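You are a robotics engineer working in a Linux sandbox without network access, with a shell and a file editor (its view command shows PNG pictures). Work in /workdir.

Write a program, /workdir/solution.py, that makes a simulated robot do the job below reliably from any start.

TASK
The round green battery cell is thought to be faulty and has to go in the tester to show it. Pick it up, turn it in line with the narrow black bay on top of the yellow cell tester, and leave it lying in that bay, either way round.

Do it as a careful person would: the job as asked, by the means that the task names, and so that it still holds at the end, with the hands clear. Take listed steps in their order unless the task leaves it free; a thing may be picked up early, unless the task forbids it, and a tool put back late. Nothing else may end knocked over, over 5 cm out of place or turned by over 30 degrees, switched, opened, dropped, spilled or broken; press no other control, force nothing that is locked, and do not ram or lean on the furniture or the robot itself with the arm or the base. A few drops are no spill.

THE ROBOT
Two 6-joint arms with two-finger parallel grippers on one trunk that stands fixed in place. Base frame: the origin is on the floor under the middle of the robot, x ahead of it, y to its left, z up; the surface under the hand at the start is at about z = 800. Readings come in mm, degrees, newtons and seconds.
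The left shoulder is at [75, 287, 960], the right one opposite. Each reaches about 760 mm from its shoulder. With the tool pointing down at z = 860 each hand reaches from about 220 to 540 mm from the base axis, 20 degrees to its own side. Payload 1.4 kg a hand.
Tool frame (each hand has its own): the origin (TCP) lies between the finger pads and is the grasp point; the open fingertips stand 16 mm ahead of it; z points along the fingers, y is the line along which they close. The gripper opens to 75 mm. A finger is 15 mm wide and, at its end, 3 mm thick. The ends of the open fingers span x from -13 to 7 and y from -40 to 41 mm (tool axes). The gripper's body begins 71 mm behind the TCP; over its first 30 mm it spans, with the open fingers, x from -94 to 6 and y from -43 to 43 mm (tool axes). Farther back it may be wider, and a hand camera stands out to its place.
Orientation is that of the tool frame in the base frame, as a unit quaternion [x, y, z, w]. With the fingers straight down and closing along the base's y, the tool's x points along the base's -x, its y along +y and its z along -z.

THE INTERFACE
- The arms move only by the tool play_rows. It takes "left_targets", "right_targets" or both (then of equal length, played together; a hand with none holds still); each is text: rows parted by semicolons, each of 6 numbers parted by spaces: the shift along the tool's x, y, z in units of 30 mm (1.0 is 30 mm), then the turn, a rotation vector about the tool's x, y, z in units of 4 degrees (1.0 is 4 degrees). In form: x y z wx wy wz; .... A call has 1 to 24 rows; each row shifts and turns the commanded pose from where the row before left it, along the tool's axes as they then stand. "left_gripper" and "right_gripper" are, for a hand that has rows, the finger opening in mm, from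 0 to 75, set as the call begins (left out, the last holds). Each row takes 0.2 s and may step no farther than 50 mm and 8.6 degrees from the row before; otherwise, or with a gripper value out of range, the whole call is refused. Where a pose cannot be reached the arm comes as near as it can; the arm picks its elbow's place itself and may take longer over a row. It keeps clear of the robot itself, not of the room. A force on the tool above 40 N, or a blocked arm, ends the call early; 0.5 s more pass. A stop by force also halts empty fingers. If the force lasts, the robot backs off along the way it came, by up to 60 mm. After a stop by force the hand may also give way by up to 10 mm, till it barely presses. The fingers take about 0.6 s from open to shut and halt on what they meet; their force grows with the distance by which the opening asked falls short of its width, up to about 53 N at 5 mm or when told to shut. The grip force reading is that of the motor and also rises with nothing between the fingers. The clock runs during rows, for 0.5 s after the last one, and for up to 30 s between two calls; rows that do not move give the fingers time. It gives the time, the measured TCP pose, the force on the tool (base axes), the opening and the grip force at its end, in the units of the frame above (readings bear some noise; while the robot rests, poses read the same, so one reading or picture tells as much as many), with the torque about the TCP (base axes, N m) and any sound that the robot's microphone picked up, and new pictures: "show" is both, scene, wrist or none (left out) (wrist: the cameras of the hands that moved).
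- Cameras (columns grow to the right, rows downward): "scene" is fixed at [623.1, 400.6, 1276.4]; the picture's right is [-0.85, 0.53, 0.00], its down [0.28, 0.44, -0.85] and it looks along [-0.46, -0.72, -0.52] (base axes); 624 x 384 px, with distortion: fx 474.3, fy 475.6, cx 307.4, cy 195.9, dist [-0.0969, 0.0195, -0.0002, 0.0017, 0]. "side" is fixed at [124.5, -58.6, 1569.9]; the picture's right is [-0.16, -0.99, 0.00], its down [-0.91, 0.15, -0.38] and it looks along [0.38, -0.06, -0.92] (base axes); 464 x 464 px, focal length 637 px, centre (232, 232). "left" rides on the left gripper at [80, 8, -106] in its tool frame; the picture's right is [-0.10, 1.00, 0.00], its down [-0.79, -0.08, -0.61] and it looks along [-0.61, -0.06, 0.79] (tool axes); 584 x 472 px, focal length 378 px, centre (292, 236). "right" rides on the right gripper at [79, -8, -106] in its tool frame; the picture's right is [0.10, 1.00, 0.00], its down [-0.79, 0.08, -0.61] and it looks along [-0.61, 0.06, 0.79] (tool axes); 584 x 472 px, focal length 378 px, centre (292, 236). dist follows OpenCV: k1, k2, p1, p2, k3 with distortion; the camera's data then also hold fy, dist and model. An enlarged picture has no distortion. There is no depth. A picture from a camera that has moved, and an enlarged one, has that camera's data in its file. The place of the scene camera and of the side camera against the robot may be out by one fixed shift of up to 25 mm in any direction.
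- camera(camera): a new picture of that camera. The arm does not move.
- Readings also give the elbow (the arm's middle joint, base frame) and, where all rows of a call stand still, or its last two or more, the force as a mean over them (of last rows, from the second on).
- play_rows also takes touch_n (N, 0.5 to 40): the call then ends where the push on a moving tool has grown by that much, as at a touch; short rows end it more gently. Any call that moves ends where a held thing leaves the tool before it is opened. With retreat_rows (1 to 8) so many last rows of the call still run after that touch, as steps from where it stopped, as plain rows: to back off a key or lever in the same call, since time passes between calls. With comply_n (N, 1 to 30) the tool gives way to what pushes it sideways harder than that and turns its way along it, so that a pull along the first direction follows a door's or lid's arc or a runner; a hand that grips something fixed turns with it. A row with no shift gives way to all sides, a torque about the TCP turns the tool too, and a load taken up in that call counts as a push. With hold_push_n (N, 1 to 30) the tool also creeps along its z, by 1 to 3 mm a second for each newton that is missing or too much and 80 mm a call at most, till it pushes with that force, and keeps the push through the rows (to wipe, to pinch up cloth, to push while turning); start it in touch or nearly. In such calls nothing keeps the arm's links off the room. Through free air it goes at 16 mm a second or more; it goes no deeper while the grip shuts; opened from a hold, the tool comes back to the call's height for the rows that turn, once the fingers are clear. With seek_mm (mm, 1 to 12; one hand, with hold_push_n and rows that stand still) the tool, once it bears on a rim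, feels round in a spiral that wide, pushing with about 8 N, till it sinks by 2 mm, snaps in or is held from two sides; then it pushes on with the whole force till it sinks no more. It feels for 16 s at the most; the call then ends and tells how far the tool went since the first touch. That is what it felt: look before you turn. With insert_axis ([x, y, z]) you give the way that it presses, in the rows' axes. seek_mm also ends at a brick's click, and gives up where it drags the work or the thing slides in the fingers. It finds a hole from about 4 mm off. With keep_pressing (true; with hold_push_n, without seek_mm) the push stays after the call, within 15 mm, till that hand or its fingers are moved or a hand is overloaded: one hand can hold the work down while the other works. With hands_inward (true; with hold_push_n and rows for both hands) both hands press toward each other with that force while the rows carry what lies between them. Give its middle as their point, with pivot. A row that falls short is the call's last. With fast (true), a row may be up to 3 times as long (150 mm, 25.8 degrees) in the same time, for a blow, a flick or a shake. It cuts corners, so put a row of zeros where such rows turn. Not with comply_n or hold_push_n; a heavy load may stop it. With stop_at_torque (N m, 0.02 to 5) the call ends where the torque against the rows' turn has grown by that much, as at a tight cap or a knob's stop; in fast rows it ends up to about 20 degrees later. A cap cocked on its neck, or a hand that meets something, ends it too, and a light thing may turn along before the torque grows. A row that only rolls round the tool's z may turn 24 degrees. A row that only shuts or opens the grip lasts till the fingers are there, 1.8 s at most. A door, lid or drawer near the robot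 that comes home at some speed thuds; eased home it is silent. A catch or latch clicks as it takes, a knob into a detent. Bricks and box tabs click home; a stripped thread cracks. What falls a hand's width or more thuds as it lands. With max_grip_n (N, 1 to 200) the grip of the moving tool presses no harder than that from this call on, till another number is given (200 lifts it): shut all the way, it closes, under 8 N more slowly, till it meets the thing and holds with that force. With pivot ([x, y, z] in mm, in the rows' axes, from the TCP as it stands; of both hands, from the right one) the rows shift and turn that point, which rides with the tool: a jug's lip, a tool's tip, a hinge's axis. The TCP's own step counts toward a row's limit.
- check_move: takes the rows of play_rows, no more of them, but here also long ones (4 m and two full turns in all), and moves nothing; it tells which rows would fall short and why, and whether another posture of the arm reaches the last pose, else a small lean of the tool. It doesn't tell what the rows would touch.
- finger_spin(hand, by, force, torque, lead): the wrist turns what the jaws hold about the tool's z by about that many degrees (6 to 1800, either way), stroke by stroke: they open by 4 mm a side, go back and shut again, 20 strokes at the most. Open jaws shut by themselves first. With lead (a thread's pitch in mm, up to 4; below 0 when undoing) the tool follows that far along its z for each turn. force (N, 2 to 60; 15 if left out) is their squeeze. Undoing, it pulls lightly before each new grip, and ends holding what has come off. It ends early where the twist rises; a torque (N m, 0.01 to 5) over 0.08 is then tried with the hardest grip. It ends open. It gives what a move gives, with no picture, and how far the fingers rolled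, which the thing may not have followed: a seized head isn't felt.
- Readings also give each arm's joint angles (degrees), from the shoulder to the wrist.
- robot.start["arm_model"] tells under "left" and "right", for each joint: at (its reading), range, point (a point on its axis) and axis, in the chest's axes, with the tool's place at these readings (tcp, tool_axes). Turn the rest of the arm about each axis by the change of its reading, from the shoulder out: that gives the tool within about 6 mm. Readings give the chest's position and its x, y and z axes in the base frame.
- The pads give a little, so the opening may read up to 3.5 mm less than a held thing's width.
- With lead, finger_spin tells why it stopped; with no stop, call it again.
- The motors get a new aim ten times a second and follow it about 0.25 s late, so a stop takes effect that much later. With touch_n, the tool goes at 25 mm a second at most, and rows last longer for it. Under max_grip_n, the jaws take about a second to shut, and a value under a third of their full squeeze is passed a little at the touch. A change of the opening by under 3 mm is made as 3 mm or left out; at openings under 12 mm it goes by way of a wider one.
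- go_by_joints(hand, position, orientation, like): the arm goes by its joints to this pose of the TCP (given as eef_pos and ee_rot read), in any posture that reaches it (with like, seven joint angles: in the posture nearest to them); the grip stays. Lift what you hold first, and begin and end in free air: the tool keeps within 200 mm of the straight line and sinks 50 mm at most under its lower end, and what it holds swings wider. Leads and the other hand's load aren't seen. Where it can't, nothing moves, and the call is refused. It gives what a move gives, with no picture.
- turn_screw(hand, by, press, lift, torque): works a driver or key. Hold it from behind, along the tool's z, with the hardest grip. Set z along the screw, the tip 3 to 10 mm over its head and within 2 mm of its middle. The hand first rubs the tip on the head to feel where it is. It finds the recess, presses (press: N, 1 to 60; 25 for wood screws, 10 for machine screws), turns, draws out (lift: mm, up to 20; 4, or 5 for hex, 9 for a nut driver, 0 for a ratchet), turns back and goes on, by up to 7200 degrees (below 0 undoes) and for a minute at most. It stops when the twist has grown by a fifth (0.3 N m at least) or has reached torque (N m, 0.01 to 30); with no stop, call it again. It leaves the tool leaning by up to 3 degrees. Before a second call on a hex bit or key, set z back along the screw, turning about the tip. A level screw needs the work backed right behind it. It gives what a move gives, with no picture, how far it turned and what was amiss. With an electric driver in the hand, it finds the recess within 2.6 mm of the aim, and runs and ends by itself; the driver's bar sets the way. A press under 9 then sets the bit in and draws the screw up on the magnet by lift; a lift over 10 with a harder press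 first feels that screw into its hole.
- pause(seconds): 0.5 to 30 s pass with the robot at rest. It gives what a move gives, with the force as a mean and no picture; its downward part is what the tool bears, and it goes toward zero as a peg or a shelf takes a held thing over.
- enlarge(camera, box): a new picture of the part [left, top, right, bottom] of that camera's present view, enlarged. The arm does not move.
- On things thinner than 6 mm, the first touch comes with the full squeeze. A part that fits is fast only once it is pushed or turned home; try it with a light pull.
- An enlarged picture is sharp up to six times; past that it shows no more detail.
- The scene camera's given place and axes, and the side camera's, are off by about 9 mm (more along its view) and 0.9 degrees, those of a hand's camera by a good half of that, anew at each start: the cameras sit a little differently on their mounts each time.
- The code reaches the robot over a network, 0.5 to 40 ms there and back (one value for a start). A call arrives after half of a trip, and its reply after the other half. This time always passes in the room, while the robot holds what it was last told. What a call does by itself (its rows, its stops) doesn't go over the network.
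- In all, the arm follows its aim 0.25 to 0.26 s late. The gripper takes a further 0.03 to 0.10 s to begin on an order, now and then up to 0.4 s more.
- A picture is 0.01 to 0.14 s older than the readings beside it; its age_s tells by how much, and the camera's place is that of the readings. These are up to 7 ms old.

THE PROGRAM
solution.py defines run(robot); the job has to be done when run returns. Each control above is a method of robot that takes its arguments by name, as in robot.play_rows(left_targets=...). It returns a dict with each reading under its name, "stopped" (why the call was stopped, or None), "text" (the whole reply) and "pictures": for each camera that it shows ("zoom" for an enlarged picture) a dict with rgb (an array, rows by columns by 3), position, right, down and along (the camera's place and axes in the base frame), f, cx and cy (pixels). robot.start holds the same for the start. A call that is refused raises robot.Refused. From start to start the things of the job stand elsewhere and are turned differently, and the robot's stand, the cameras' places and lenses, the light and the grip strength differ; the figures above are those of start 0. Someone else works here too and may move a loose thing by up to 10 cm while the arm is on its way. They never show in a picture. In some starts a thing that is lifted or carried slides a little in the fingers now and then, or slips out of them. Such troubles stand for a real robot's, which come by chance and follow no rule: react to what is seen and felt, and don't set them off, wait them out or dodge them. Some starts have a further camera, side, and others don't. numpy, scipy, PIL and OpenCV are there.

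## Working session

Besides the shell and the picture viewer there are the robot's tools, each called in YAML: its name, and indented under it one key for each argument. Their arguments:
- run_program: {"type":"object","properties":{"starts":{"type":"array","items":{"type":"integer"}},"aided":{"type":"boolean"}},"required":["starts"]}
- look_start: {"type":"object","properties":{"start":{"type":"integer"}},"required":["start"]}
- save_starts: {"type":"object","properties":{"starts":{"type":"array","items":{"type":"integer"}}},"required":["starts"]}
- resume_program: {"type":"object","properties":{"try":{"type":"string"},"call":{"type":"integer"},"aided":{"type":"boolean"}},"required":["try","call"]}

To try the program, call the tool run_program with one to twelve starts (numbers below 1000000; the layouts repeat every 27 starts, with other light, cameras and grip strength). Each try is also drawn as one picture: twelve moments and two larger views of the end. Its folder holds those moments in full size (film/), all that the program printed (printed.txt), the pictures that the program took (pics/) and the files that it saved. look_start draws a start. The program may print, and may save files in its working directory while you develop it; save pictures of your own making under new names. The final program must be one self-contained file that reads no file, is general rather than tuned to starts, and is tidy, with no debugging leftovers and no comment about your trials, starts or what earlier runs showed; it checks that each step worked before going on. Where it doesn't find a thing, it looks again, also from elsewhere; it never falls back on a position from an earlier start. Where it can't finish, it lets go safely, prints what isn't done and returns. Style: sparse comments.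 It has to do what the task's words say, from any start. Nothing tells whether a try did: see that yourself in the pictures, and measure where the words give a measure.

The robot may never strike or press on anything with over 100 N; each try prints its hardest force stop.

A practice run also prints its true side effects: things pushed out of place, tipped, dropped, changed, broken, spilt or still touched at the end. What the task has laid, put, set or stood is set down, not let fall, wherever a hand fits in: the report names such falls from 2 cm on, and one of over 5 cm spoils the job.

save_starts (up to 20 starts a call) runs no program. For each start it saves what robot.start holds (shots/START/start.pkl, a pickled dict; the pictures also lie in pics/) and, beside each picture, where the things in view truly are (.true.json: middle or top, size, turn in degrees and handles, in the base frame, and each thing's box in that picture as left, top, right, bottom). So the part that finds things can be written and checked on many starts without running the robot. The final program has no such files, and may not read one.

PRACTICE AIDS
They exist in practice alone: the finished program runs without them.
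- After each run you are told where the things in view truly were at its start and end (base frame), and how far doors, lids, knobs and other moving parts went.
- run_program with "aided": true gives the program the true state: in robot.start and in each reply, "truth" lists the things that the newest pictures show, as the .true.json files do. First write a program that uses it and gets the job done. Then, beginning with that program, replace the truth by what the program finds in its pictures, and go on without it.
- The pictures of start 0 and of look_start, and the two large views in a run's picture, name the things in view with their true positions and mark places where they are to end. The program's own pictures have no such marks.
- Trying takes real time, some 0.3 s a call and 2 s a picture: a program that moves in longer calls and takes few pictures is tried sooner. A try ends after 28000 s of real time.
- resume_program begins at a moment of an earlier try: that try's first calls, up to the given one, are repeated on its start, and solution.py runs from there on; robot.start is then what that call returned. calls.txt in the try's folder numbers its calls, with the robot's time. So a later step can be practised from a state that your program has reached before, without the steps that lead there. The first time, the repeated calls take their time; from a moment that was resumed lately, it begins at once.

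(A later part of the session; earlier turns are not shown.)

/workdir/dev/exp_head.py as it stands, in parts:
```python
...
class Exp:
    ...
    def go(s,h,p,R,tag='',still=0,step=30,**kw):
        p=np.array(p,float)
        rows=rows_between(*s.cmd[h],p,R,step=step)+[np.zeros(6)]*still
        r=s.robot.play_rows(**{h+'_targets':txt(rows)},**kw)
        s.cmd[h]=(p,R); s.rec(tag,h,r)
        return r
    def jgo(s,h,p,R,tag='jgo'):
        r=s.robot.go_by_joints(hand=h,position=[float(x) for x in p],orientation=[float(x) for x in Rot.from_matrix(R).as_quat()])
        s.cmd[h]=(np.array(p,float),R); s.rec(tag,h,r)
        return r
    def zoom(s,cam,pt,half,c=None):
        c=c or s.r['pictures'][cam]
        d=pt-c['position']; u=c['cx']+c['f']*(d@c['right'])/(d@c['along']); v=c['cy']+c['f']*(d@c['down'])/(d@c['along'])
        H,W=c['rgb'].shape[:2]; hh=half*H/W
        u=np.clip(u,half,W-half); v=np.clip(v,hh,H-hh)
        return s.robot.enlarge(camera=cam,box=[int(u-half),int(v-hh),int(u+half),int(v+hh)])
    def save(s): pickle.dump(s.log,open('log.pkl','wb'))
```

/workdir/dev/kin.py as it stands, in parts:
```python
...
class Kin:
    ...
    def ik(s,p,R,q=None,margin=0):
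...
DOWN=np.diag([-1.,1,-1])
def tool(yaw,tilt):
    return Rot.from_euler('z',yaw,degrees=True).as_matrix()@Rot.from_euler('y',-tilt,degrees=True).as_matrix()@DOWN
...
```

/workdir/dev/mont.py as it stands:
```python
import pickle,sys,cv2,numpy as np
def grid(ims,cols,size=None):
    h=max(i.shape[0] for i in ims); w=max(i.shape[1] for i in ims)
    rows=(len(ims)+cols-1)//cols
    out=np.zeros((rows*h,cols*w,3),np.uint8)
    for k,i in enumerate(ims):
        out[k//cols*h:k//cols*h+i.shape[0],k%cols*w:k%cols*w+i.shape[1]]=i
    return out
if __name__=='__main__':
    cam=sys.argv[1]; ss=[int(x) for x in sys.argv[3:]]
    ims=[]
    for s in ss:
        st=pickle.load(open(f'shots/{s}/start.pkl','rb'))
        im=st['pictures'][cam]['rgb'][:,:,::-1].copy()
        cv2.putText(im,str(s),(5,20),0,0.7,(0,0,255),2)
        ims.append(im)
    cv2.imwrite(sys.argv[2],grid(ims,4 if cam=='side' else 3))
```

```bash
cd /workdir; cat runs/005_start0/printed.txt | sed 's/right cmd//; s/None//' | cut -c1-190 | head -102
```

```text
jgo left cmd [260. 330. 960.] err [2.3 1.2 0.2] [0.46 0.   0.46]  [4.1, -0.4, 1.5] [-7.0, -5.1, 0.0, 113.9, 71.1, 90.5, -6.5] 75.0 1.3
jgo  [439. -27. 892.] err [0.  1.2 1.3] [ 0.57 -0.1   0.05]  [-7.6, -4.7, -1.1] [34.7, 47.6, 0.0, 56.2, 67.5, 95.2, 34.3] 75.0 2.5
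still  [439. -27. 892.] err [-0.8  1.4  3.2] [0.56 0.02 0.16]  [-4.9, -4.1, -1.0] [34.8, 47.6, 0.0, 55.8, 68.0, 95.2, 34.3] 75.0 3.2
still  [439. -27. 892.] err [-0.7  1.4  3.2] [0.56 0.02 0.16]  [-5.6, -4.6, -1.3] [34.8, 47.6, 0.0, 55.8, 68.0, 95.2, 34.3] 75.0 5.0
ax0  [441. -27. 892.] err [-0.9  2.1  4.2] [ 0.32 -0.21  0.26]  [2.6, 2.1, 0.9] [34.8, 48.0, 0.0, 54.9, 68.4, 95.5, 34.2] 75.0 5.7
ax0  [443. -27. 892.] err [-1.7  1.9  4.6] [ 0.45 -0.21  0.15]  [-5.8, -4.6, -1.4] [34.7, 48.2, 0.0, 54.4, 68.7, 95.4, 34.2] 75.0 6.4
ax0  [445. -27. 892.] err [-0.9  2.7  5. ] [ 0.46 -0.44  0.04]  [0.1, 0.6, 0.0] [34.6, 49.0, 0.0, 52.8, 69.3, 95.4, 34.1] 75.0 7.1
ax0  [447. -27. 892.] err [-0.9  2.7  4.3] [ 0.46 -0.33  0.04]  [-7.0, -3.6, -1.4] [34.5, 49.7, 0.0, 51.8, 69.7, 95.4, 34.0] 75.0 7.9
ax0  [449. -27. 892.] err [-0.3  2.4  4.3] [ 0.46 -0.44  0.04]  [-9.5, -5.6, -3.2] [34.3, 50.3, 0.0, 50.7, 70.2, 95.4, 33.8] 75.0 8.6
ax0  [451. -27. 892.] err [-0.5  2.   3.6] [ 0.46 -0.44  0.04]  [-6.6, -4.6, -1.5] [34.1, 50.7, 0.0, 50.0, 70.3, 95.4, 33.6] 75.0 9.3
ax0  [453. -27. 892.] err [-0.5  2.8  3.3] [ 0.46 -0.44  0.04]  [-6.6, -3.5, -0.1] [34.1, 51.5, 0.0, 48.7, 70.9, 95.4, 33.6] 75.0 10.1
ax0  [455. -27. 892.] err [-0.3  2.4  3.1] [ 0.46 -0.44  0.04]  [-2.4, -1.4, -1.3] [33.9, 52.0, 0.0, 47.8, 71.2, 95.4, 33.4] 75.0 10.8
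ax0  [453. -27. 892.] err [0.7 2.5 2.4] [ 0.33 -0.33  0.14]  [7.9, 6.4, 1.7] [34.0, 52.0, 0.0, 47.9, 71.3, 95.4, 33.4] 75.0 11.5
ax0  [451. -27. 892.] err [-1.4  0.2 -4.4] [-0.24  0.71  0.09]  [3.0, 2.9, -0.3] [34.0, 52.1, 0.0, 49.4, 70.9, 95.4, 33.5] 75.0 12.2
ax0  [449. -27. 892.] err [-0.9  0.  -6.2] [-0.48  0.94  0.19]  [6.4, 4.9, 0.7] [34.1, 51.9, 0.0, 50.2, 70.6, 95.4, 33.5] 75.0 12.9
ax0  [447. -27. 892.] err [-1.3 -0.6 -5.7] [-0.37  0.82  0.31]  [11.1, 9.3, 1.5] [34.2, 50.9, 0.0, 51.8, 69.8, 95.4, 33.5] 75.0 13.8
ax0  [445. -27. 892.] err [-0.3 -0.9 -5.7] [-0.37  0.82  0.31]  [11.8, 6.5, 2.1] [34.2, 50.6, 0.0, 52.3, 69.7, 95.4, 33.6] 75.0 14.5
ax0  [443. -27. 892.] err [ 0.1 -1.5 -5.9] [-0.36  0.82  0.2 ]  [11.6, 7.8, 0.9] [34.3, 50.1, 0.0, 53.3, 69.2, 95.4, 33.7] 75.0 15.2
ax0  [441. -27. 892.] err [-0.5 -1.2 -5.5] [-0.36  0.82  0.2 ]  [11.3, 8.1, 1.3] [34.5, 49.5, 0.0, 54.4, 68.7, 95.4, 33.9] 75.0 15.9
ax0  [439. -27. 892.] err [-0.6 -1.6 -5.7] [-0.36  0.82  0.2 ]  [5.3, 3.6, 0.4] [34.6, 48.9, 0.0, 55.6, 68.3, 95.4, 33.9] 75.0 16.7
ax0  [437. -27. 892.] err [ 0.2 -1.6 -5.7] [-0.36  0.82  0.2 ]  [9.6, 7.0, 0.5] [34.7, 48.5, 0.0, 56.2, 68.0, 95.4, 34.0] 75.0 17.5
ax0  [435. -27. 892.] err [-0.1 -2.3 -5.5] [-0.36  0.82  0.2 ]  [6.4, 4.4, 0.7] [34.7, 47.8, 0.0, 57.4, 67.6, 95.4, 34.1] 75.0 18.2
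ax0  [433. -27. 892.] err [-0.2 -1.6 -6. ] [-0.36  0.82  0.2 ]  [6.4, 4.2, 0.4] [35.0, 47.4, 0.0, 58.3, 67.0, 95.5, 34.3] 75.0 18.9
ax0  [431. -27. 892.] err [ 0.2 -0.8 -7.3] [-0.36  0.82  0.2 ]  [7.2, 4.4, 0.1] [35.1, 47.1, 0.0, 59.0, 66.6, 95.5, 34.5] 75.0 19.7
ax0  [429. -27. 892.] err [-0.6 -1.  -5.9] [-0.25  0.94  0.21]  [6.4, 3.2, 0.3] [35.3, 46.4, 0.0, 59.9, 66.4, 95.5, 34.6] 75.0 20.4
ax0  [427. -27. 892.] err [-1.3  0.  -5.7] [-0.25  0.94  0.21]  [10.1, 5.8, 1.4] [35.6, 45.9, 0.0, 60.8, 66.0, 95.5, 35.0] 75.0 21.1
ax0  [425. -27. 892.] err [-1.7 -0.3 -5.6] [-0.25  1.05  0.21]  [1.1, -0.5, 0.2] [35.7, 45.4, 0.0, 61.7, 65.7, 95.5, 35.1] 75.0 21.8
ax0  [423. -27. 892.] err [-1.4 -0.5 -5.1] [-0.25  1.05  0.21]  [5.5, 4.5, 0.5] [35.8, 44.9, 0.0, 62.4, 65.5, 95.5, 35.2] 75.0 22.6
ax0  [425. -27. 892.] err [-2.2 -0.7 -4.8] [-0.26  0.82  0.32]  [-3.5, -3.2, -3.2] [35.7, 44.9, 0.0, 62.3, 65.4, 95.5, 35.1] 75.0 23.3
ax0  [427. -27. 892.] err [-0.9  0.8 -0.4] [0.33 0.13 0.14]  [-2.5, -1.5, -1.0] [35.6, 44.9, 0.0, 61.4, 65.6, 95.5, 35.1] 75.0 24.0
ax0  [429. -27. 892.] err [-1.   1.6  2.4] [ 0.46 -0.21  0.04]  [-4.3, -3.3, -1.1] [35.6, 44.9, 0.0, 60.7, 65.9, 95.5, 35.1] 75.0 24.7
ax0  [431. -27. 892.] err [-1.7  1.8  2.5] [ 0.57 -0.21  0.05]  [-5.7, -4.0, -0.9] [35.5, 45.1, 0.0, 60.3, 65.9, 95.5, 35.1] 75.0 25.4
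ax0  [433. -27. 892.] err [-2.3  2.5  4. ] [ 0.57 -0.33  0.05]  [-6.9, -4.1, -1.3] [35.5, 45.5, 0.0, 59.3, 66.5, 95.5, 35.0] 75.0 26.2
ax0  [435. -27. 892.] err [-1.2  3.   2.6] [ 0.57 -0.33  0.05]  [-1.2, -0.4, -1.2] [35.3, 46.4, 0.0, 58.1, 66.8, 95.5, 34.8] 75.0 26.9
ax0  [437. -27. 892.] err [-1.3  3.2  4.2] [ 0.57 -0.44  0.05]  [-7.1, -4.5, -1.2] [35.2, 46.8, 0.0, 56.9, 67.4, 95.5, 34.7] 75.0 27.6
ax0  [439. -27. 892.] err [-0.9  3.   2.5] [ 0.46 -0.33  0.04]  [-6.3, -4.4, -2.1] [35.0, 47.6, 0.0, 56.0, 67.7, 95.5, 34.5] 75.0 28.3
ax1  [439. -25. 892.] err [-0.1  1.7  3. ] [ 0.45 -0.33  0.15]  [-6.5, -4.6, -1.4] [35.1, 47.8, 0.0, 55.4, 68.0, 95.5, 34.5] 75.0 29.1
ax1  [439. -23. 892.] err [-0.4  1.6  3.4] [ 0.55 -0.33  0.28]  [0.1, -0.3, 0.4] [35.2, 48.1, 0.0, 54.7, 68.4, 95.5, 34.6] 75.0 29.8
ax1  [439. -21. 892.] err [0.1 0.7 4. ] [ 0.55 -0.33  0.28]  [-6.9, -5.7, -1.2] [35.3, 48.5, 0.0, 54.0, 68.8, 95.5, 34.6] 75.0 30.5
ax1  [439. -19. 892.] err [-0.4  0.   3.1] [ 0.55 -0.33  0.28]  [-6.4, -5.8, -1.2] [35.5, 48.7, 0.0, 53.7, 68.9, 95.5, 34.9] 75.0 31.2
ax1  [439. -17. 892.] err [0.  1.1 4.1] [ 0.55 -0.33  0.28]  [-8.6, -5.8, -1.9] [35.7, 49.4, 0.0, 52.4, 69.5, 95.5, 35.1] 75.0 31.9
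ax1  [439. -15. 892.] err [-0.1  0.7  3.4] [ 0.56 -0.33  0.16]  [-6.0, -5.8, -1.3] [35.9, 49.7, 0.0, 51.9, 69.7, 95.5, 35.3] 75.0 32.7
ax1  [439. -13. 892.] err [-0.4  0.4  3.6] [ 0.55 -0.21  0.28]  [-6.1, -4.1, -0.8] [36.0, 50.0, 0.0, 51.5, 69.9, 95.5, 35.4] 75.0 33.4
ax1  [439. -11. 892.] err [-0.3  0.3  3. ] [ 0.66 -0.33  0.29]  [-3.9, -3.8, -0.8] [36.2, 50.3, 0.0, 50.9, 70.1, 95.5, 35.6] 75.0 34.1
ax1  [439. -13. 892.] err [0.1 1.9 3.2] [ 0.67 -0.33  0.17]  [1.7, 0.2, 1.6] [36.2, 50.3, 0.0, 50.9, 70.1, 95.5, 35.5] 75.0 34.9
ax1  [439. -15. 892.] err [-1.3  1.1 -0.7] [0.22 0.24 0.13]  [2.7, 1.6, 2.2] [36.0, 50.3, 0.0, 51.7, 69.9, 95.5, 35.5] 75.0 35.6
ax1  [439. -17. 892.] err [-2.3  1.8 -3.5] [-0.01  0.6   0.11]  [4.0, 3.5, 0.6] [35.9, 50.3, 0.0, 52.3, 69.7, 95.5, 35.4] 75.0 36.3
ax1  [439. -19. 892.] err [-2.7  2.4 -5.6] [-0.24  0.82  0.09]  [8.3, 5.5, 1.2] [35.9, 50.3, 0.0, 52.9, 69.4, 95.5, 35.3] 75.0 37.0
ax1  [439. -21. 892.] err [-2.   2.1 -5.5] [-0.35  0.94  0.08]  [4.4, 4.2, 0.4] [35.6, 50.3, 0.0, 53.0, 69.4, 95.5, 35.0] 75.0 37.8
ax1  [439. -23. 892.] err [-1.4  1.5 -6.6] [-0.35  0.94  0.08]  [5.4, 4.3, 1.1] [35.3, 49.9, 0.0, 53.9, 68.9, 95.5, 34.8] 75.0 38.5
ax1  [439. -25. 892.] err [-1.1  1.6 -5.9] [-0.35  0.94  0.08]  [9.4, 8.0, 1.9] [35.1, 49.6, 0.0, 54.2, 68.8, 95.5, 34.6] 75.0 39.2
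ax1  [439. -27. 892.] err [-2.5  2.2 -6.5] [-0.35  0.94  0.08]  [5.9, 4.6, 0.1] [35.0, 49.0, 0.0, 55.5, 68.2, 95.5, 34.5] 75.0 39.9
ax1  [439. -29. 892.] err [-2.2  2.1 -6. ] [-0.35  0.82  0.08]  [7.3, 6.6, 1.1] [34.8, 48.6, 0.0, 56.1, 67.9, 95.5, 34.3] 75.0 40.6
ax1  [439. -31. 892.] err [-1.4  2.  -6.1] [-0.36  0.94  0.2 ]  [6.8, 4.9, 1.7] [34.6, 48.5, 0.0, 56.3, 67.8, 95.5, 34.1] 75.0 41.4
ax1  [439. -33. 892.] err [-2.9  1.7 -5.5] [-0.36  0.82  0.2 ]  [6.7, 4.8, 0.2] [34.5, 47.7, 0.0, 57.6, 67.4, 95.5, 34.0] 75.0 42.1
ax1  [439. -35. 892.] err [-1.9  2.1 -5.7] [-0.25  0.71  0.21]  [4.2, 3.3, 0.6] [34.2, 47.5, 0.0, 58.0, 67.0, 95.5, 33.7] 75.0 42.8
ax1  [439. -37. 892.] err [-1.8  1.7 -6.8] [-0.35  0.82  0.08]  [4.5, 3.9, 0.7] [34.0, 47.2, 0.0, 58.7, 66.7, 95.5, 33.5] 75.0 43.5
ax1  [439. -39. 892.] err [-2.7  1.7 -5.3] [-0.35  0.82  0.08]  [5.3, 5.0, 0.9] [33.9, 46.6, 0.0, 59.4, 66.5, 95.5, 33.4] 75.0 44.3
ax1  [439. -41. 892.] err [-2.1  2.2 -5.5] [-0.36  0.71  0.2 ]  [5.8, 5.2, 0.5] [33.7, 46.4, 0.0, 59.8, 66.2, 95.5, 33.2] 75.0 45.0
ax1  [439. -43. 892.] err [-2.7  1.4 -6.2] [-0.48  0.82  0.19]  [5.2, 4.6, 0.7] [33.5, 45.9, 0.0, 60.8, 65.7, 95.5, 33.0] 75.0 45.7
ax1  [439. -41. 892.] err [-3.2 -0.2 -6.2] [-0.48  0.82  0.19]  [-2.3, -1.4, -3.3] [33.5, 45.9, 0.0, 60.8, 65.8, 95.5, 33.0] 75.0 46.4
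ax1  [439. -39. 892.] err [-0.9  0.5 -1.9] [-0.13  0.24  0.22]  [-5.0, -3.2, -1.7] [33.7, 46.0, 0.0, 59.8, 66.1, 95.5, 33.0] 75.0 47.1
ax1  [439. -37. 892.] err [-0.6 -0.8 -0.4] [-0.03  0.02  0.34]  [-5.0, -2.7, -1.5] [33.7, 45.9, 0.0, 59.5, 66.2, 95.5, 33.0] 75.0 47.9
ax1  [439. -35. 892.] err [ 0.4 -1.7  2.1] [ 0.21 -0.21  0.25]  [-5.1, -4.9, -1.1] [33.8, 45.9, 0.0, 58.9, 66.5, 95.5, 33.1] 75.0 48.6
ax1  [439. -33. 892.] err [ 1.  -2.   2.8] [ 0.32 -0.33  0.26]  [-6.7, -5.3, -1.6] [33.9, 46.1, 0.0, 58.4, 66.7, 95.5, 33.3] 75.0 49.3
ax1  [439. -31. 892.] err [ 0.5 -1.6  3.2] [ 0.44 -0.44  0.27]  [-2.7, -1.8, -0.2] [34.1, 46.4, 0.0, 57.9, 66.9, 95.5, 33.5] 75.0 50.0
ax1  [439. -29. 892.] err [ 0.4 -1.3  3.9] [ 0.44 -0.44  0.27]  [-4.7, -4.2, -1.5] [34.4, 46.7, 0.0, 57.3, 67.2, 95.5, 33.7] 75.0 50.8
ax1  [439. -27. 892.] err [-0.7 -1.   3.1] [ 0.44 -0.33  0.27]  [-9.4, -9.1, -2.8] [34.7, 46.9, 0.0, 56.9, 67.4, 95.5, 34.0] 75.0 51.5
ax2  [439. -27. 894.] err [-0.9 -0.7  3.9] [ 0.44 -0.33  0.27]  [-5.4, -4.6, -1.1] [34.7, 46.9, 0.0, 56.3, 68.0, 95.5, 34.0] 75.0 52.2
ax2  [439. -27. 896.] err [-1.3 -0.7  2.5] [ 0.44 -0.21  0.27]  [-5.0, -4.4, -0.7] [34.7, 46.9, 0.0, 56.2, 68.2, 95.5, 34.1] 75.0 52.9
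ax2  [439. -27. 898.] err [-0.8 -0.2  3.1] [ 0.44 -0.33  0.27]  [-8.3, -5.7, -3.0] [34.7, 47.1, 0.0, 55.3, 68.8, 95.5, 34.1] 75.0 53.7
ax2  [439. -27. 900.] err [-0.6 -0.3  3.4] [ 0.44 -0.33  0.27]  [-5.9, -5.9, -1.7] [34.7, 47.0, 0.0, 54.8, 69.4, 95.5, 34.1] 75.0 54.4
ax2  [439. -27. 902.] err [-0.9 -0.2  3.6] [ 0.44 -0.33  0.27]  [-5.4, -3.7, -1.5] [34.7, 47.0, 0.0, 54.4, 69.8, 95.5, 34.1] 75.0 55.1
ax2  [439. -27. 904.] err [-0.1  0.3  4.2] [ 0.44 -0.33  0.27]  [-6.2, -5.0, -1.3] [34.7, 47.3, 0.0, 53.3, 70.6, 95.5, 34.1] 75.0 55.9
ax2  [439. -27. 906.] err [-1.   0.2  4.4] [ 0.44 -0.33  0.27]  [-4.5, -4.5, -1.4] [34.8, 47.3, 0.0, 52.9, 71.1, 95.5, 34.2] 75.0 56.6
ax2  [439. -27. 908.] err [-1.  -0.5  4.8] [ 0.44 -0.33  0.27]  [-3.8, -2.8, -1.6] [34.7, 47.2, 0.0, 52.4, 71.6, 95.5, 34.1] 75.0 57.3
ax2  [439. -27. 906.] err [-1.  -0.1  6.6] [ 0.44 -0.33  0.27]  [-1.5, -0.7, 1.0] [34.8, 47.3, 0.0, 52.4, 71.6, 95.5, 34.1] 75.0 58.0
ax2  [439. -27. 904.] err [-0.7 -0.1  5.7] [ 0.44 -0.33  0.27]  [4.1, 3.7, 2.7] [34.7, 47.3, 0.0, 53.0, 71.0, 95.5, 34.1] 75.0 58.7
ax2  [439. -27. 902.] err [-1.1 -0.3  4.5] [ 0.32 -0.21  0.26]  [5.4, 4.0, 2.6] [34.8, 47.3, 0.0, 53.6, 70.5, 95.5, 34.1] 75.0 59.5
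ax2  [439. -27. 900.] err [-0.9 -0.4  4.3] [ 0.32 -0.1   0.26]  [3.1, 2.1, 2.2] [34.7, 47.3, 0.0, 54.1, 70.0, 95.5, 34.1] 75.0 60.2
ax2  [439. -27. 898.] err [-0.4  0.   5. ] [ 0.32 -0.21  0.26]  [6.8, 4.6, 2.3] [34.7, 47.4, 0.0, 54.4, 69.6, 95.5, 34.1] 75.0 60.9
ax2  [439. -27. 896.] err [-0.5  0.   4.4] [ 0.32 -0.21  0.26]  [-0.5, -0.4, 1.1] [34.7, 47.4, 0.0, 54.9, 69.1, 95.5, 34.1] 75.0 61.6
ax2  [439. -27. 894.] err [0.4 0.5 6.2] [ 0.45 -0.33  0.15]  [0.0, -0.8, 2.4] [34.7, 47.4, 0.0, 54.9, 68.8, 95.5, 34.1] 75.0 62.4
ax2  [439. -27. 892.] err [0.2 0.5 6.2] [ 0.45 -0.33  0.15]  [-1.3, -0.4, 1.1] [34.7, 47.4, 0.0, 55.3, 68.5, 95.5, 34.1] 75.0 63.1
ax2  [439. -27. 890.] err [0.1 0.6 4.8] [ 0.44 -0.21  0.27]  [1.2, 0.9, 0.4] [34.7, 47.5, 0.0, 56.1, 67.8, 95.5, 34.1] 75.0 63.8
ax2  [439. -27. 888.] err [0.6 1.1 6.5] [ 0.44 -0.44  0.27]  [0.4, 0.3, 1.7] [34.8, 47.5, 0.0, 56.1, 67.6, 95.5, 34.1] 75.0 64.5
ax2  [439. -27. 886.] err [0.5 0.9 5.9] [ 0.44 -0.33  0.27]  [0.8, 1.2, 1.5] [34.8, 47.5, 0.0, 56.7, 67.0, 95.5, 34.1] 75.0 65.2
ax2  [439. -27. 884.] err [-0.5  0.6  4.8] [ 0.32 -0.21  0.26]  [2.5, 1.2, 0.8] [34.8, 47.5, 0.0, 57.3, 66.6, 95.5, 34.2] 75.0 66.0
ax2  [439. -27. 882.] err [-1.1  0.3  3.3] [ 0.21 -0.1   0.25]  [2.5, 1.5, 2.7] [34.8, 47.5, 0.0, 58.1, 65.9, 95.5, 34.2] 75.0 66.7
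ax2  [439. -27. 880.] err [-0.6  0.5  4.3] [ 0.32 -0.21  0.26]  [4.6, 3.3, 2.1] [34.8, 47.6, 0.0, 58.3, 65.6, 95.5, 34.2] 75.0 67.4
ax2  [439. -27. 878.] err [1.2 0.5 5.8] [ 0.56 -0.44  0.16]  [4.9, 3.3, 2.0] [34.7, 47.6, 0.0, 58.4, 65.1, 95.5, 34.1] 75.0 68.1
ax2  [439. -27. 876.] err [-0.1  0.2  4.1] [ 0.33 -0.21  0.14]  [0.9, 1.4, 1.1] [34.7, 47.6, 0.0, 59.1, 64.7, 95.5, 34.1] 75.0 68.9
ax2  [439. -27. 878.] err [-0.2  0.2  2.2] [ 0.33 -0.21  0.14]  [-2.5, -2.1, -0.6] [34.7, 47.6, 0.0, 59.2, 64.7, 95.5, 34.2] 75.0 69.6
ax2  [439. -27. 880.] err [-1.  0.  1.] [0.21 0.02 0.25]  [-2.4, -3.7, -1.3] [34.8, 47.6, 0.0, 59.0, 65.0, 95.5, 34.2] 75.0 70.3
ax2  [439. -27. 882.] err [-0.9 -0.3 -0.9] [0.21 0.02 0.25]  [-2.7, -1.2, -1.2] [34.7, 47.6, 0.0, 59.0, 65.1, 95.5, 34.1] 75.0 71.0
ax2  [439. -27. 884.] err [-1.9 -1.1 -1.9] [-0.02  0.13  0.23]  [-3.2, -2.4, -1.1] [34.8, 47.5, 0.0, 58.9, 65.5, 95.5, 34.2] 75.0 71.8
ax2  [439. -27. 886.] err [-0.8  0.3  1.6] [ 0.32 -0.1   0.26]  [0.4, 0.3, -0.9] [34.8, 47.5, 0.0, 57.7, 66.3, 95.5, 34.2] 75.0 72.5
ax2  [439. -27. 888.] err [-1.1 -0.4 -0.2] [0.21 0.02 0.25]  [-7.6, -5.0, -1.7] [34.7, 47.5, 0.0, 57.6, 66.5, 95.5, 34.1] 75.0 73.2
ax2  [439. -27. 890.] err [-1.8 -0.6 -1.6] [0.09 0.13 0.24]  [-3.8, -2.9, -2.3] [34.8, 47.5, 0.0, 57.4, 66.9, 95.5, 34.2] 75.0 73.9
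ax2  [439. -27. 892.] err [0.2 0.6 2.6] [ 0.45 -0.33  0.15]  [-5.8, -4.4, -0.8] [34.8, 47.5, 0.0, 56.1, 67.7, 95.5, 34.2] 75.0 74.6
rot0  [439. -27. 892.] err [ 0.   0.1 -0.4] [-0.44  0.13  0.17]  [-0.6, -1.0, 0.7] [34.6, 47.5, 0.0, 56.7, 67.2, 95.1, 34.1] 75.0 75.4
rot0  [439. -27. 892.] err [-1.6 -0.1 -6.6] [-0.97  0.71  0.1 ]  [5.6, 3.9, 1.2] [34.4, 47.4, 0.0, 58.4, 65.9, 94.3, 34.1] 75.0 76.1
```

```bash
cd /workdir; cat > dev/mk.sh <<'E'
cd /workdir; (sed '/^if __name__/,$d' dev/kin.py; cat dev/exp_head.py $1) > solution.py
E
cat > dev/e3.py <<'E'
def run(robot):
    e=Exp(robot); b=np.array(e.th['tester bay']['top']); c=np.array(e.th['cell tester']['centre'])
    e.jgo('right',[260,-330,960],DOWN)
    h='left'
    for yaw,tilt,off in [(0,0,[30,-10,40]),(0,15,[10,-10,40]),(0,35,[10,-10,35]),(-45,10,[20,-30,40]),(-90,0,[0,-40,40]),(-90,30,[0,-5,30]),(-135,10,[-20,-30,40]),(-45,10,[20,-30,60]),(45,10,[20,10,40]),(70,0,[10,25,40]),(70,-25,[10,15,50]),(0,-25,[40,-10,50])]:
        R=tool(yaw,tilt); p=b+off
        print(e.kin[h].ik(p,R))
        e.go(h,p,R,'view',show='wrist',still=2)
        e.zoom(h,c+[0,0,5],170)
        e.zoom(h,b+[-24,0,7],55)
        e.zoom(h,b+[26,0,7],55)
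    e.save()
E
sh dev/mk.sh dev/e3.py
```

```text
(no output)
```

run_program:
  starts: [3]
  aided: true

```text
start 3: the program ran to its end; ended at 30 s after 49 calls; force stops 0; side effects: none; picture: runs/006_start3/film.png
truly, at the start (base frame, mm): rechargeable cell middle [232.0, 71.0, 807.0], turned -122.0 degrees; tester bay top [357.0, 84.0, 822.0], turned 0.0 degrees; tester spring contact middle [332.0, 84.0, 829.0], slid to -0.0 (shut 0.0, open 4.0); load test button middle [384.0, 40.0, 825.0], slid to -0.0 (shut 0.0, open 3.0); cell tester middle [357.0, 60.0, 817.0], turned 0.0 degrees; rechargeable cell middle [237.0, -150.0, 807.0], turned -90.0 degrees; parts scale tare button middle [489.0, 205.0, 819.0], slid to -0.0 (shut 0.0, open 2.0); parts scale middle [575.0, 260.0, 809.0], turned -90.0 degrees; direction pad middle [527.0, -148.0, 806.0], turned -90.0 degrees; compartment divider middle [539.0, -193.0, 821.0], turned -90.0 degrees; direction pad middle [544.0, -174.0, 806.0], turned -65.0 degrees; flex film bag middle [559.0, -218.0, 841.0], its own corners [[534.0, -181.0, 842.0], [538.0, -258.0, 837.0], [577.0, -248.0, 842.0], [586.0, -184.0, 841.0]], 100% lying open; parts dish middle [560.0, 460.0, 821.0], turned -90.0 degrees; flex film bag middle [566.0, -227.0, 840.0], its own corners [[531.0, -176.0, 841.0], [534.0, -273.0, 835.0], [598.0, -276.0, 841.0], [602.0, -183.0, 837.0]], 100% lying open; battery cover middle [584.0, -201.0, 805.0], turned -91.0 degrees; organiser lid middle [587.0, -253.0, 849.0], turned to -0.0 degrees (shut 0.0, open 185.0)
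truly, at the end (base frame, mm): rechargeable cell middle [232.0, 71.0, 807.0], turned -122.0 degrees; tester bay top [356.0, 84.0, 822.0], turned 0.0 degrees; load test button middle [384.0, 40.0, 825.0], slid to -0.0 (shut 0.0, open 3.0); cell tester middle [357.0, 60.0, 817.0], turned 0.0 degrees; tester spring contact middle [332.0, 84.0, 829.0], slid to -0.0 (shut 0.0, open 4.0); parts scale tare button middle [489.0, 205.0, 819.0], slid to -0.0 (shut 0.0, open 2.0); rechargeable cell middle [237.0, -150.0, 807.0], turned -90.0 degrees; parts scale middle [575.0, 260.0, 809.0], turned -90.0 degrees; direction pad middle [527.0, -148.0, 806.0], turned -90.0 degrees; direction pad middle [544.0, -174.0, 806.0], turned -65.0 degrees; compartment divider middle [539.0, -309.0, 821.0], turned -90.0 degrees; large two-key contact pad middle [533.0, -338.0, 806.0], turned -90.0 degrees; compartment divider middle [539.0, -193.0, 821.0], turned -90.0 degrees; wide four-key contact pad middle [545.0, -340.0, 803.0], turned -90.0 degrees; round four-way contact pad middle [548.0, -293.0, 803.0], turned -90.0 degrees; diamond four-key contact pad middle [551.0, -347.0, 805.0], turned -90.0 degrees
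truly, parts that move: tester spring contact slides from 0 (shut) to 4 (open) mm: -0 at the start, -0 to -0 on the way, -0 at the end; load test button slides from 0 (shut) to 3 (open) mm: -0 at the start, -0 to -0 on the way, -0 at the end; parts scale tare button slides from 0 (shut) to 2 (open) mm: -0 at the start, -0 to -0 on the way, -0 at the end; organiser lid turns from 0 (shut) to 185 (open) degrees: -0 at the start, -0 to -0 on the way, -0 at the end
rr [-0.8 -0.2  2.4] [-0.11 -0.62  0.3 ] None [-3.9, 1.9, 0.0] [38.3, 31.9, 0.0, 89.3, 48.4, 89.2, -6.4] 75.0 9.8
(array([ 45.25458024,  37.099803  ,  82.39724082,  60.50933563,
        89.99797771, -44.73220142]), np.float64(0.0017860502730864493))
view left cmd [357.  44. 862.] err [0.1 0.9 2.7] [-0.41 -0.08  0.32] None [-1.2, 1.3, 1.1] [45.1, 36.5, 0.0, 82.7, 60.5, 89.8, -44.6] 75.0 12.3
(array([ 30.60571053,  18.39106593, 114.19590102,  31.03584706,
        64.51059713, -55.65186026]), np.float64(7.119551536956282e-05))
view left cmd [357.  79. 852.] err [-0.7  0.2 -2.3] [0.67 0.24 0.27] None [2.8, -1.3, -0.9] [30.9, 18.8, 0.0, 114.0, 31.2, 65.1, -55.2] 75.0 14.3
(array([ 43.81290725,  25.72945906,  99.06833006,  55.4167714 ,
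        80.00005017, -91.19216962]), np.float64(3.998363736950926e-05))
view left cmd [337.  54. 862.] err [-0.5  1.   2.6] [-0.38 -0.08  0.49] None [-2.0, 1.5, -0.7] [43.7, 25.1, 0.0, 99.4, 55.4, 79.8, -90.8] 75.0 16.9
(array([38.02090258, 31.39989097, 85.92828879, 52.75085993, 88.79023133,
       -6.86099345]), np.float64(0.0008842188151515268))
view left cmd [377.  54. 882.] err [-2.2 -0.4  2.4] [-0.25 -0.23 -0.61] None [-2.6, 1.1, -0.1] [38.3, 30.7, 0.0, 86.4, 52.7, 88.7, -7.2] 75.0 20.6
(array([30.8416525 , 27.35972371, 96.63885019, 53.5398453 , 99.69133833,
       75.64569003]), np.float64(0.0001482869274132574))
view left cmd [377.  94. 862.] err [-1.3 -0.8 -4. ] [-0.02  0.32 -0.4 ] None [3.7, -2.4, -1.1] [31.0, 27.8, 0.0, 96.9, 53.1, 99.5, 75.4] 75.0 24.2
(array([ 24.87125951,  23.12760934, 104.14356707,  52.73533318,
        89.99769708,  94.88450866]), np.float64(0.0013019059603496983))
view left cmd [367. 109. 862.] err [ 0.4  0.  -3.3] [ 0.4   0.42 -0.52] None [3.1, -1.6, -0.1] [25.0, 24.0, 0.0, 103.6, 52.9, 90.2, 94.5] 75.0 26.0
(array([ 15.74222511,  26.52220904, 105.20774368,  50.25616103,
        65.07116117,  85.31756543]), np.float64(0.0002349782930704451))
view left cmd [367.  99. 872.] err [-0.6  0.1  1.7] [ 0.19 -0.6   0.19] None [-1.2, 0.7, 1.9] [15.9, 25.7, 0.0, 105.7, 49.9, 65.4, 85.6] 75.0 27.8
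(array([26.76491531, 78.616194  ,  9.63919658, 88.        , 79.00116024,
       24.62413757]), np.float64(75.43862871407218))
view left cmd [397.  74. 872.] err [-8.6  8.   0.8] [-0.41 -0.59 20.5 ] None [-7.2, 3.3, 0.3] [22.6, 55.9, 0.0, 55.0, 87.2, 73.3, 40.3] 75.0 30.1 left hand out of reach, approached as far as the arm can: row 8 (row 8: joint 4 at its end (1 is at the shoulder); short by 5.0 mm and 6.0 degrees)
```

```bash
cd /workdir; python3 - <<'E'
import cv2,sys,glob
sys.path.insert(0,'/workdir/dev')
from mont import grid
fs=sorted(glob.glob('/workdir/runs/006_start3/pics/*zoom.png'))
def lab(f):
    im=cv2.imread(f); cv2.putText(im,f.split('/')[-1][:3],(5,20),0,0.7,(0,0,255),2); return im
cv2.imwrite('/workdir/dev/m1.png',grid([lab(f) for f in fs[0::3]],3))
cv2.imwrite('/workdir/dev/m2.png',grid([lab(f) for f in fs[1::3]],3))
cv2.imwrite('/workdir/dev/m3.png',grid([lab(f) for f in fs[2::3]],3))
E
```

```text
(no output)
```

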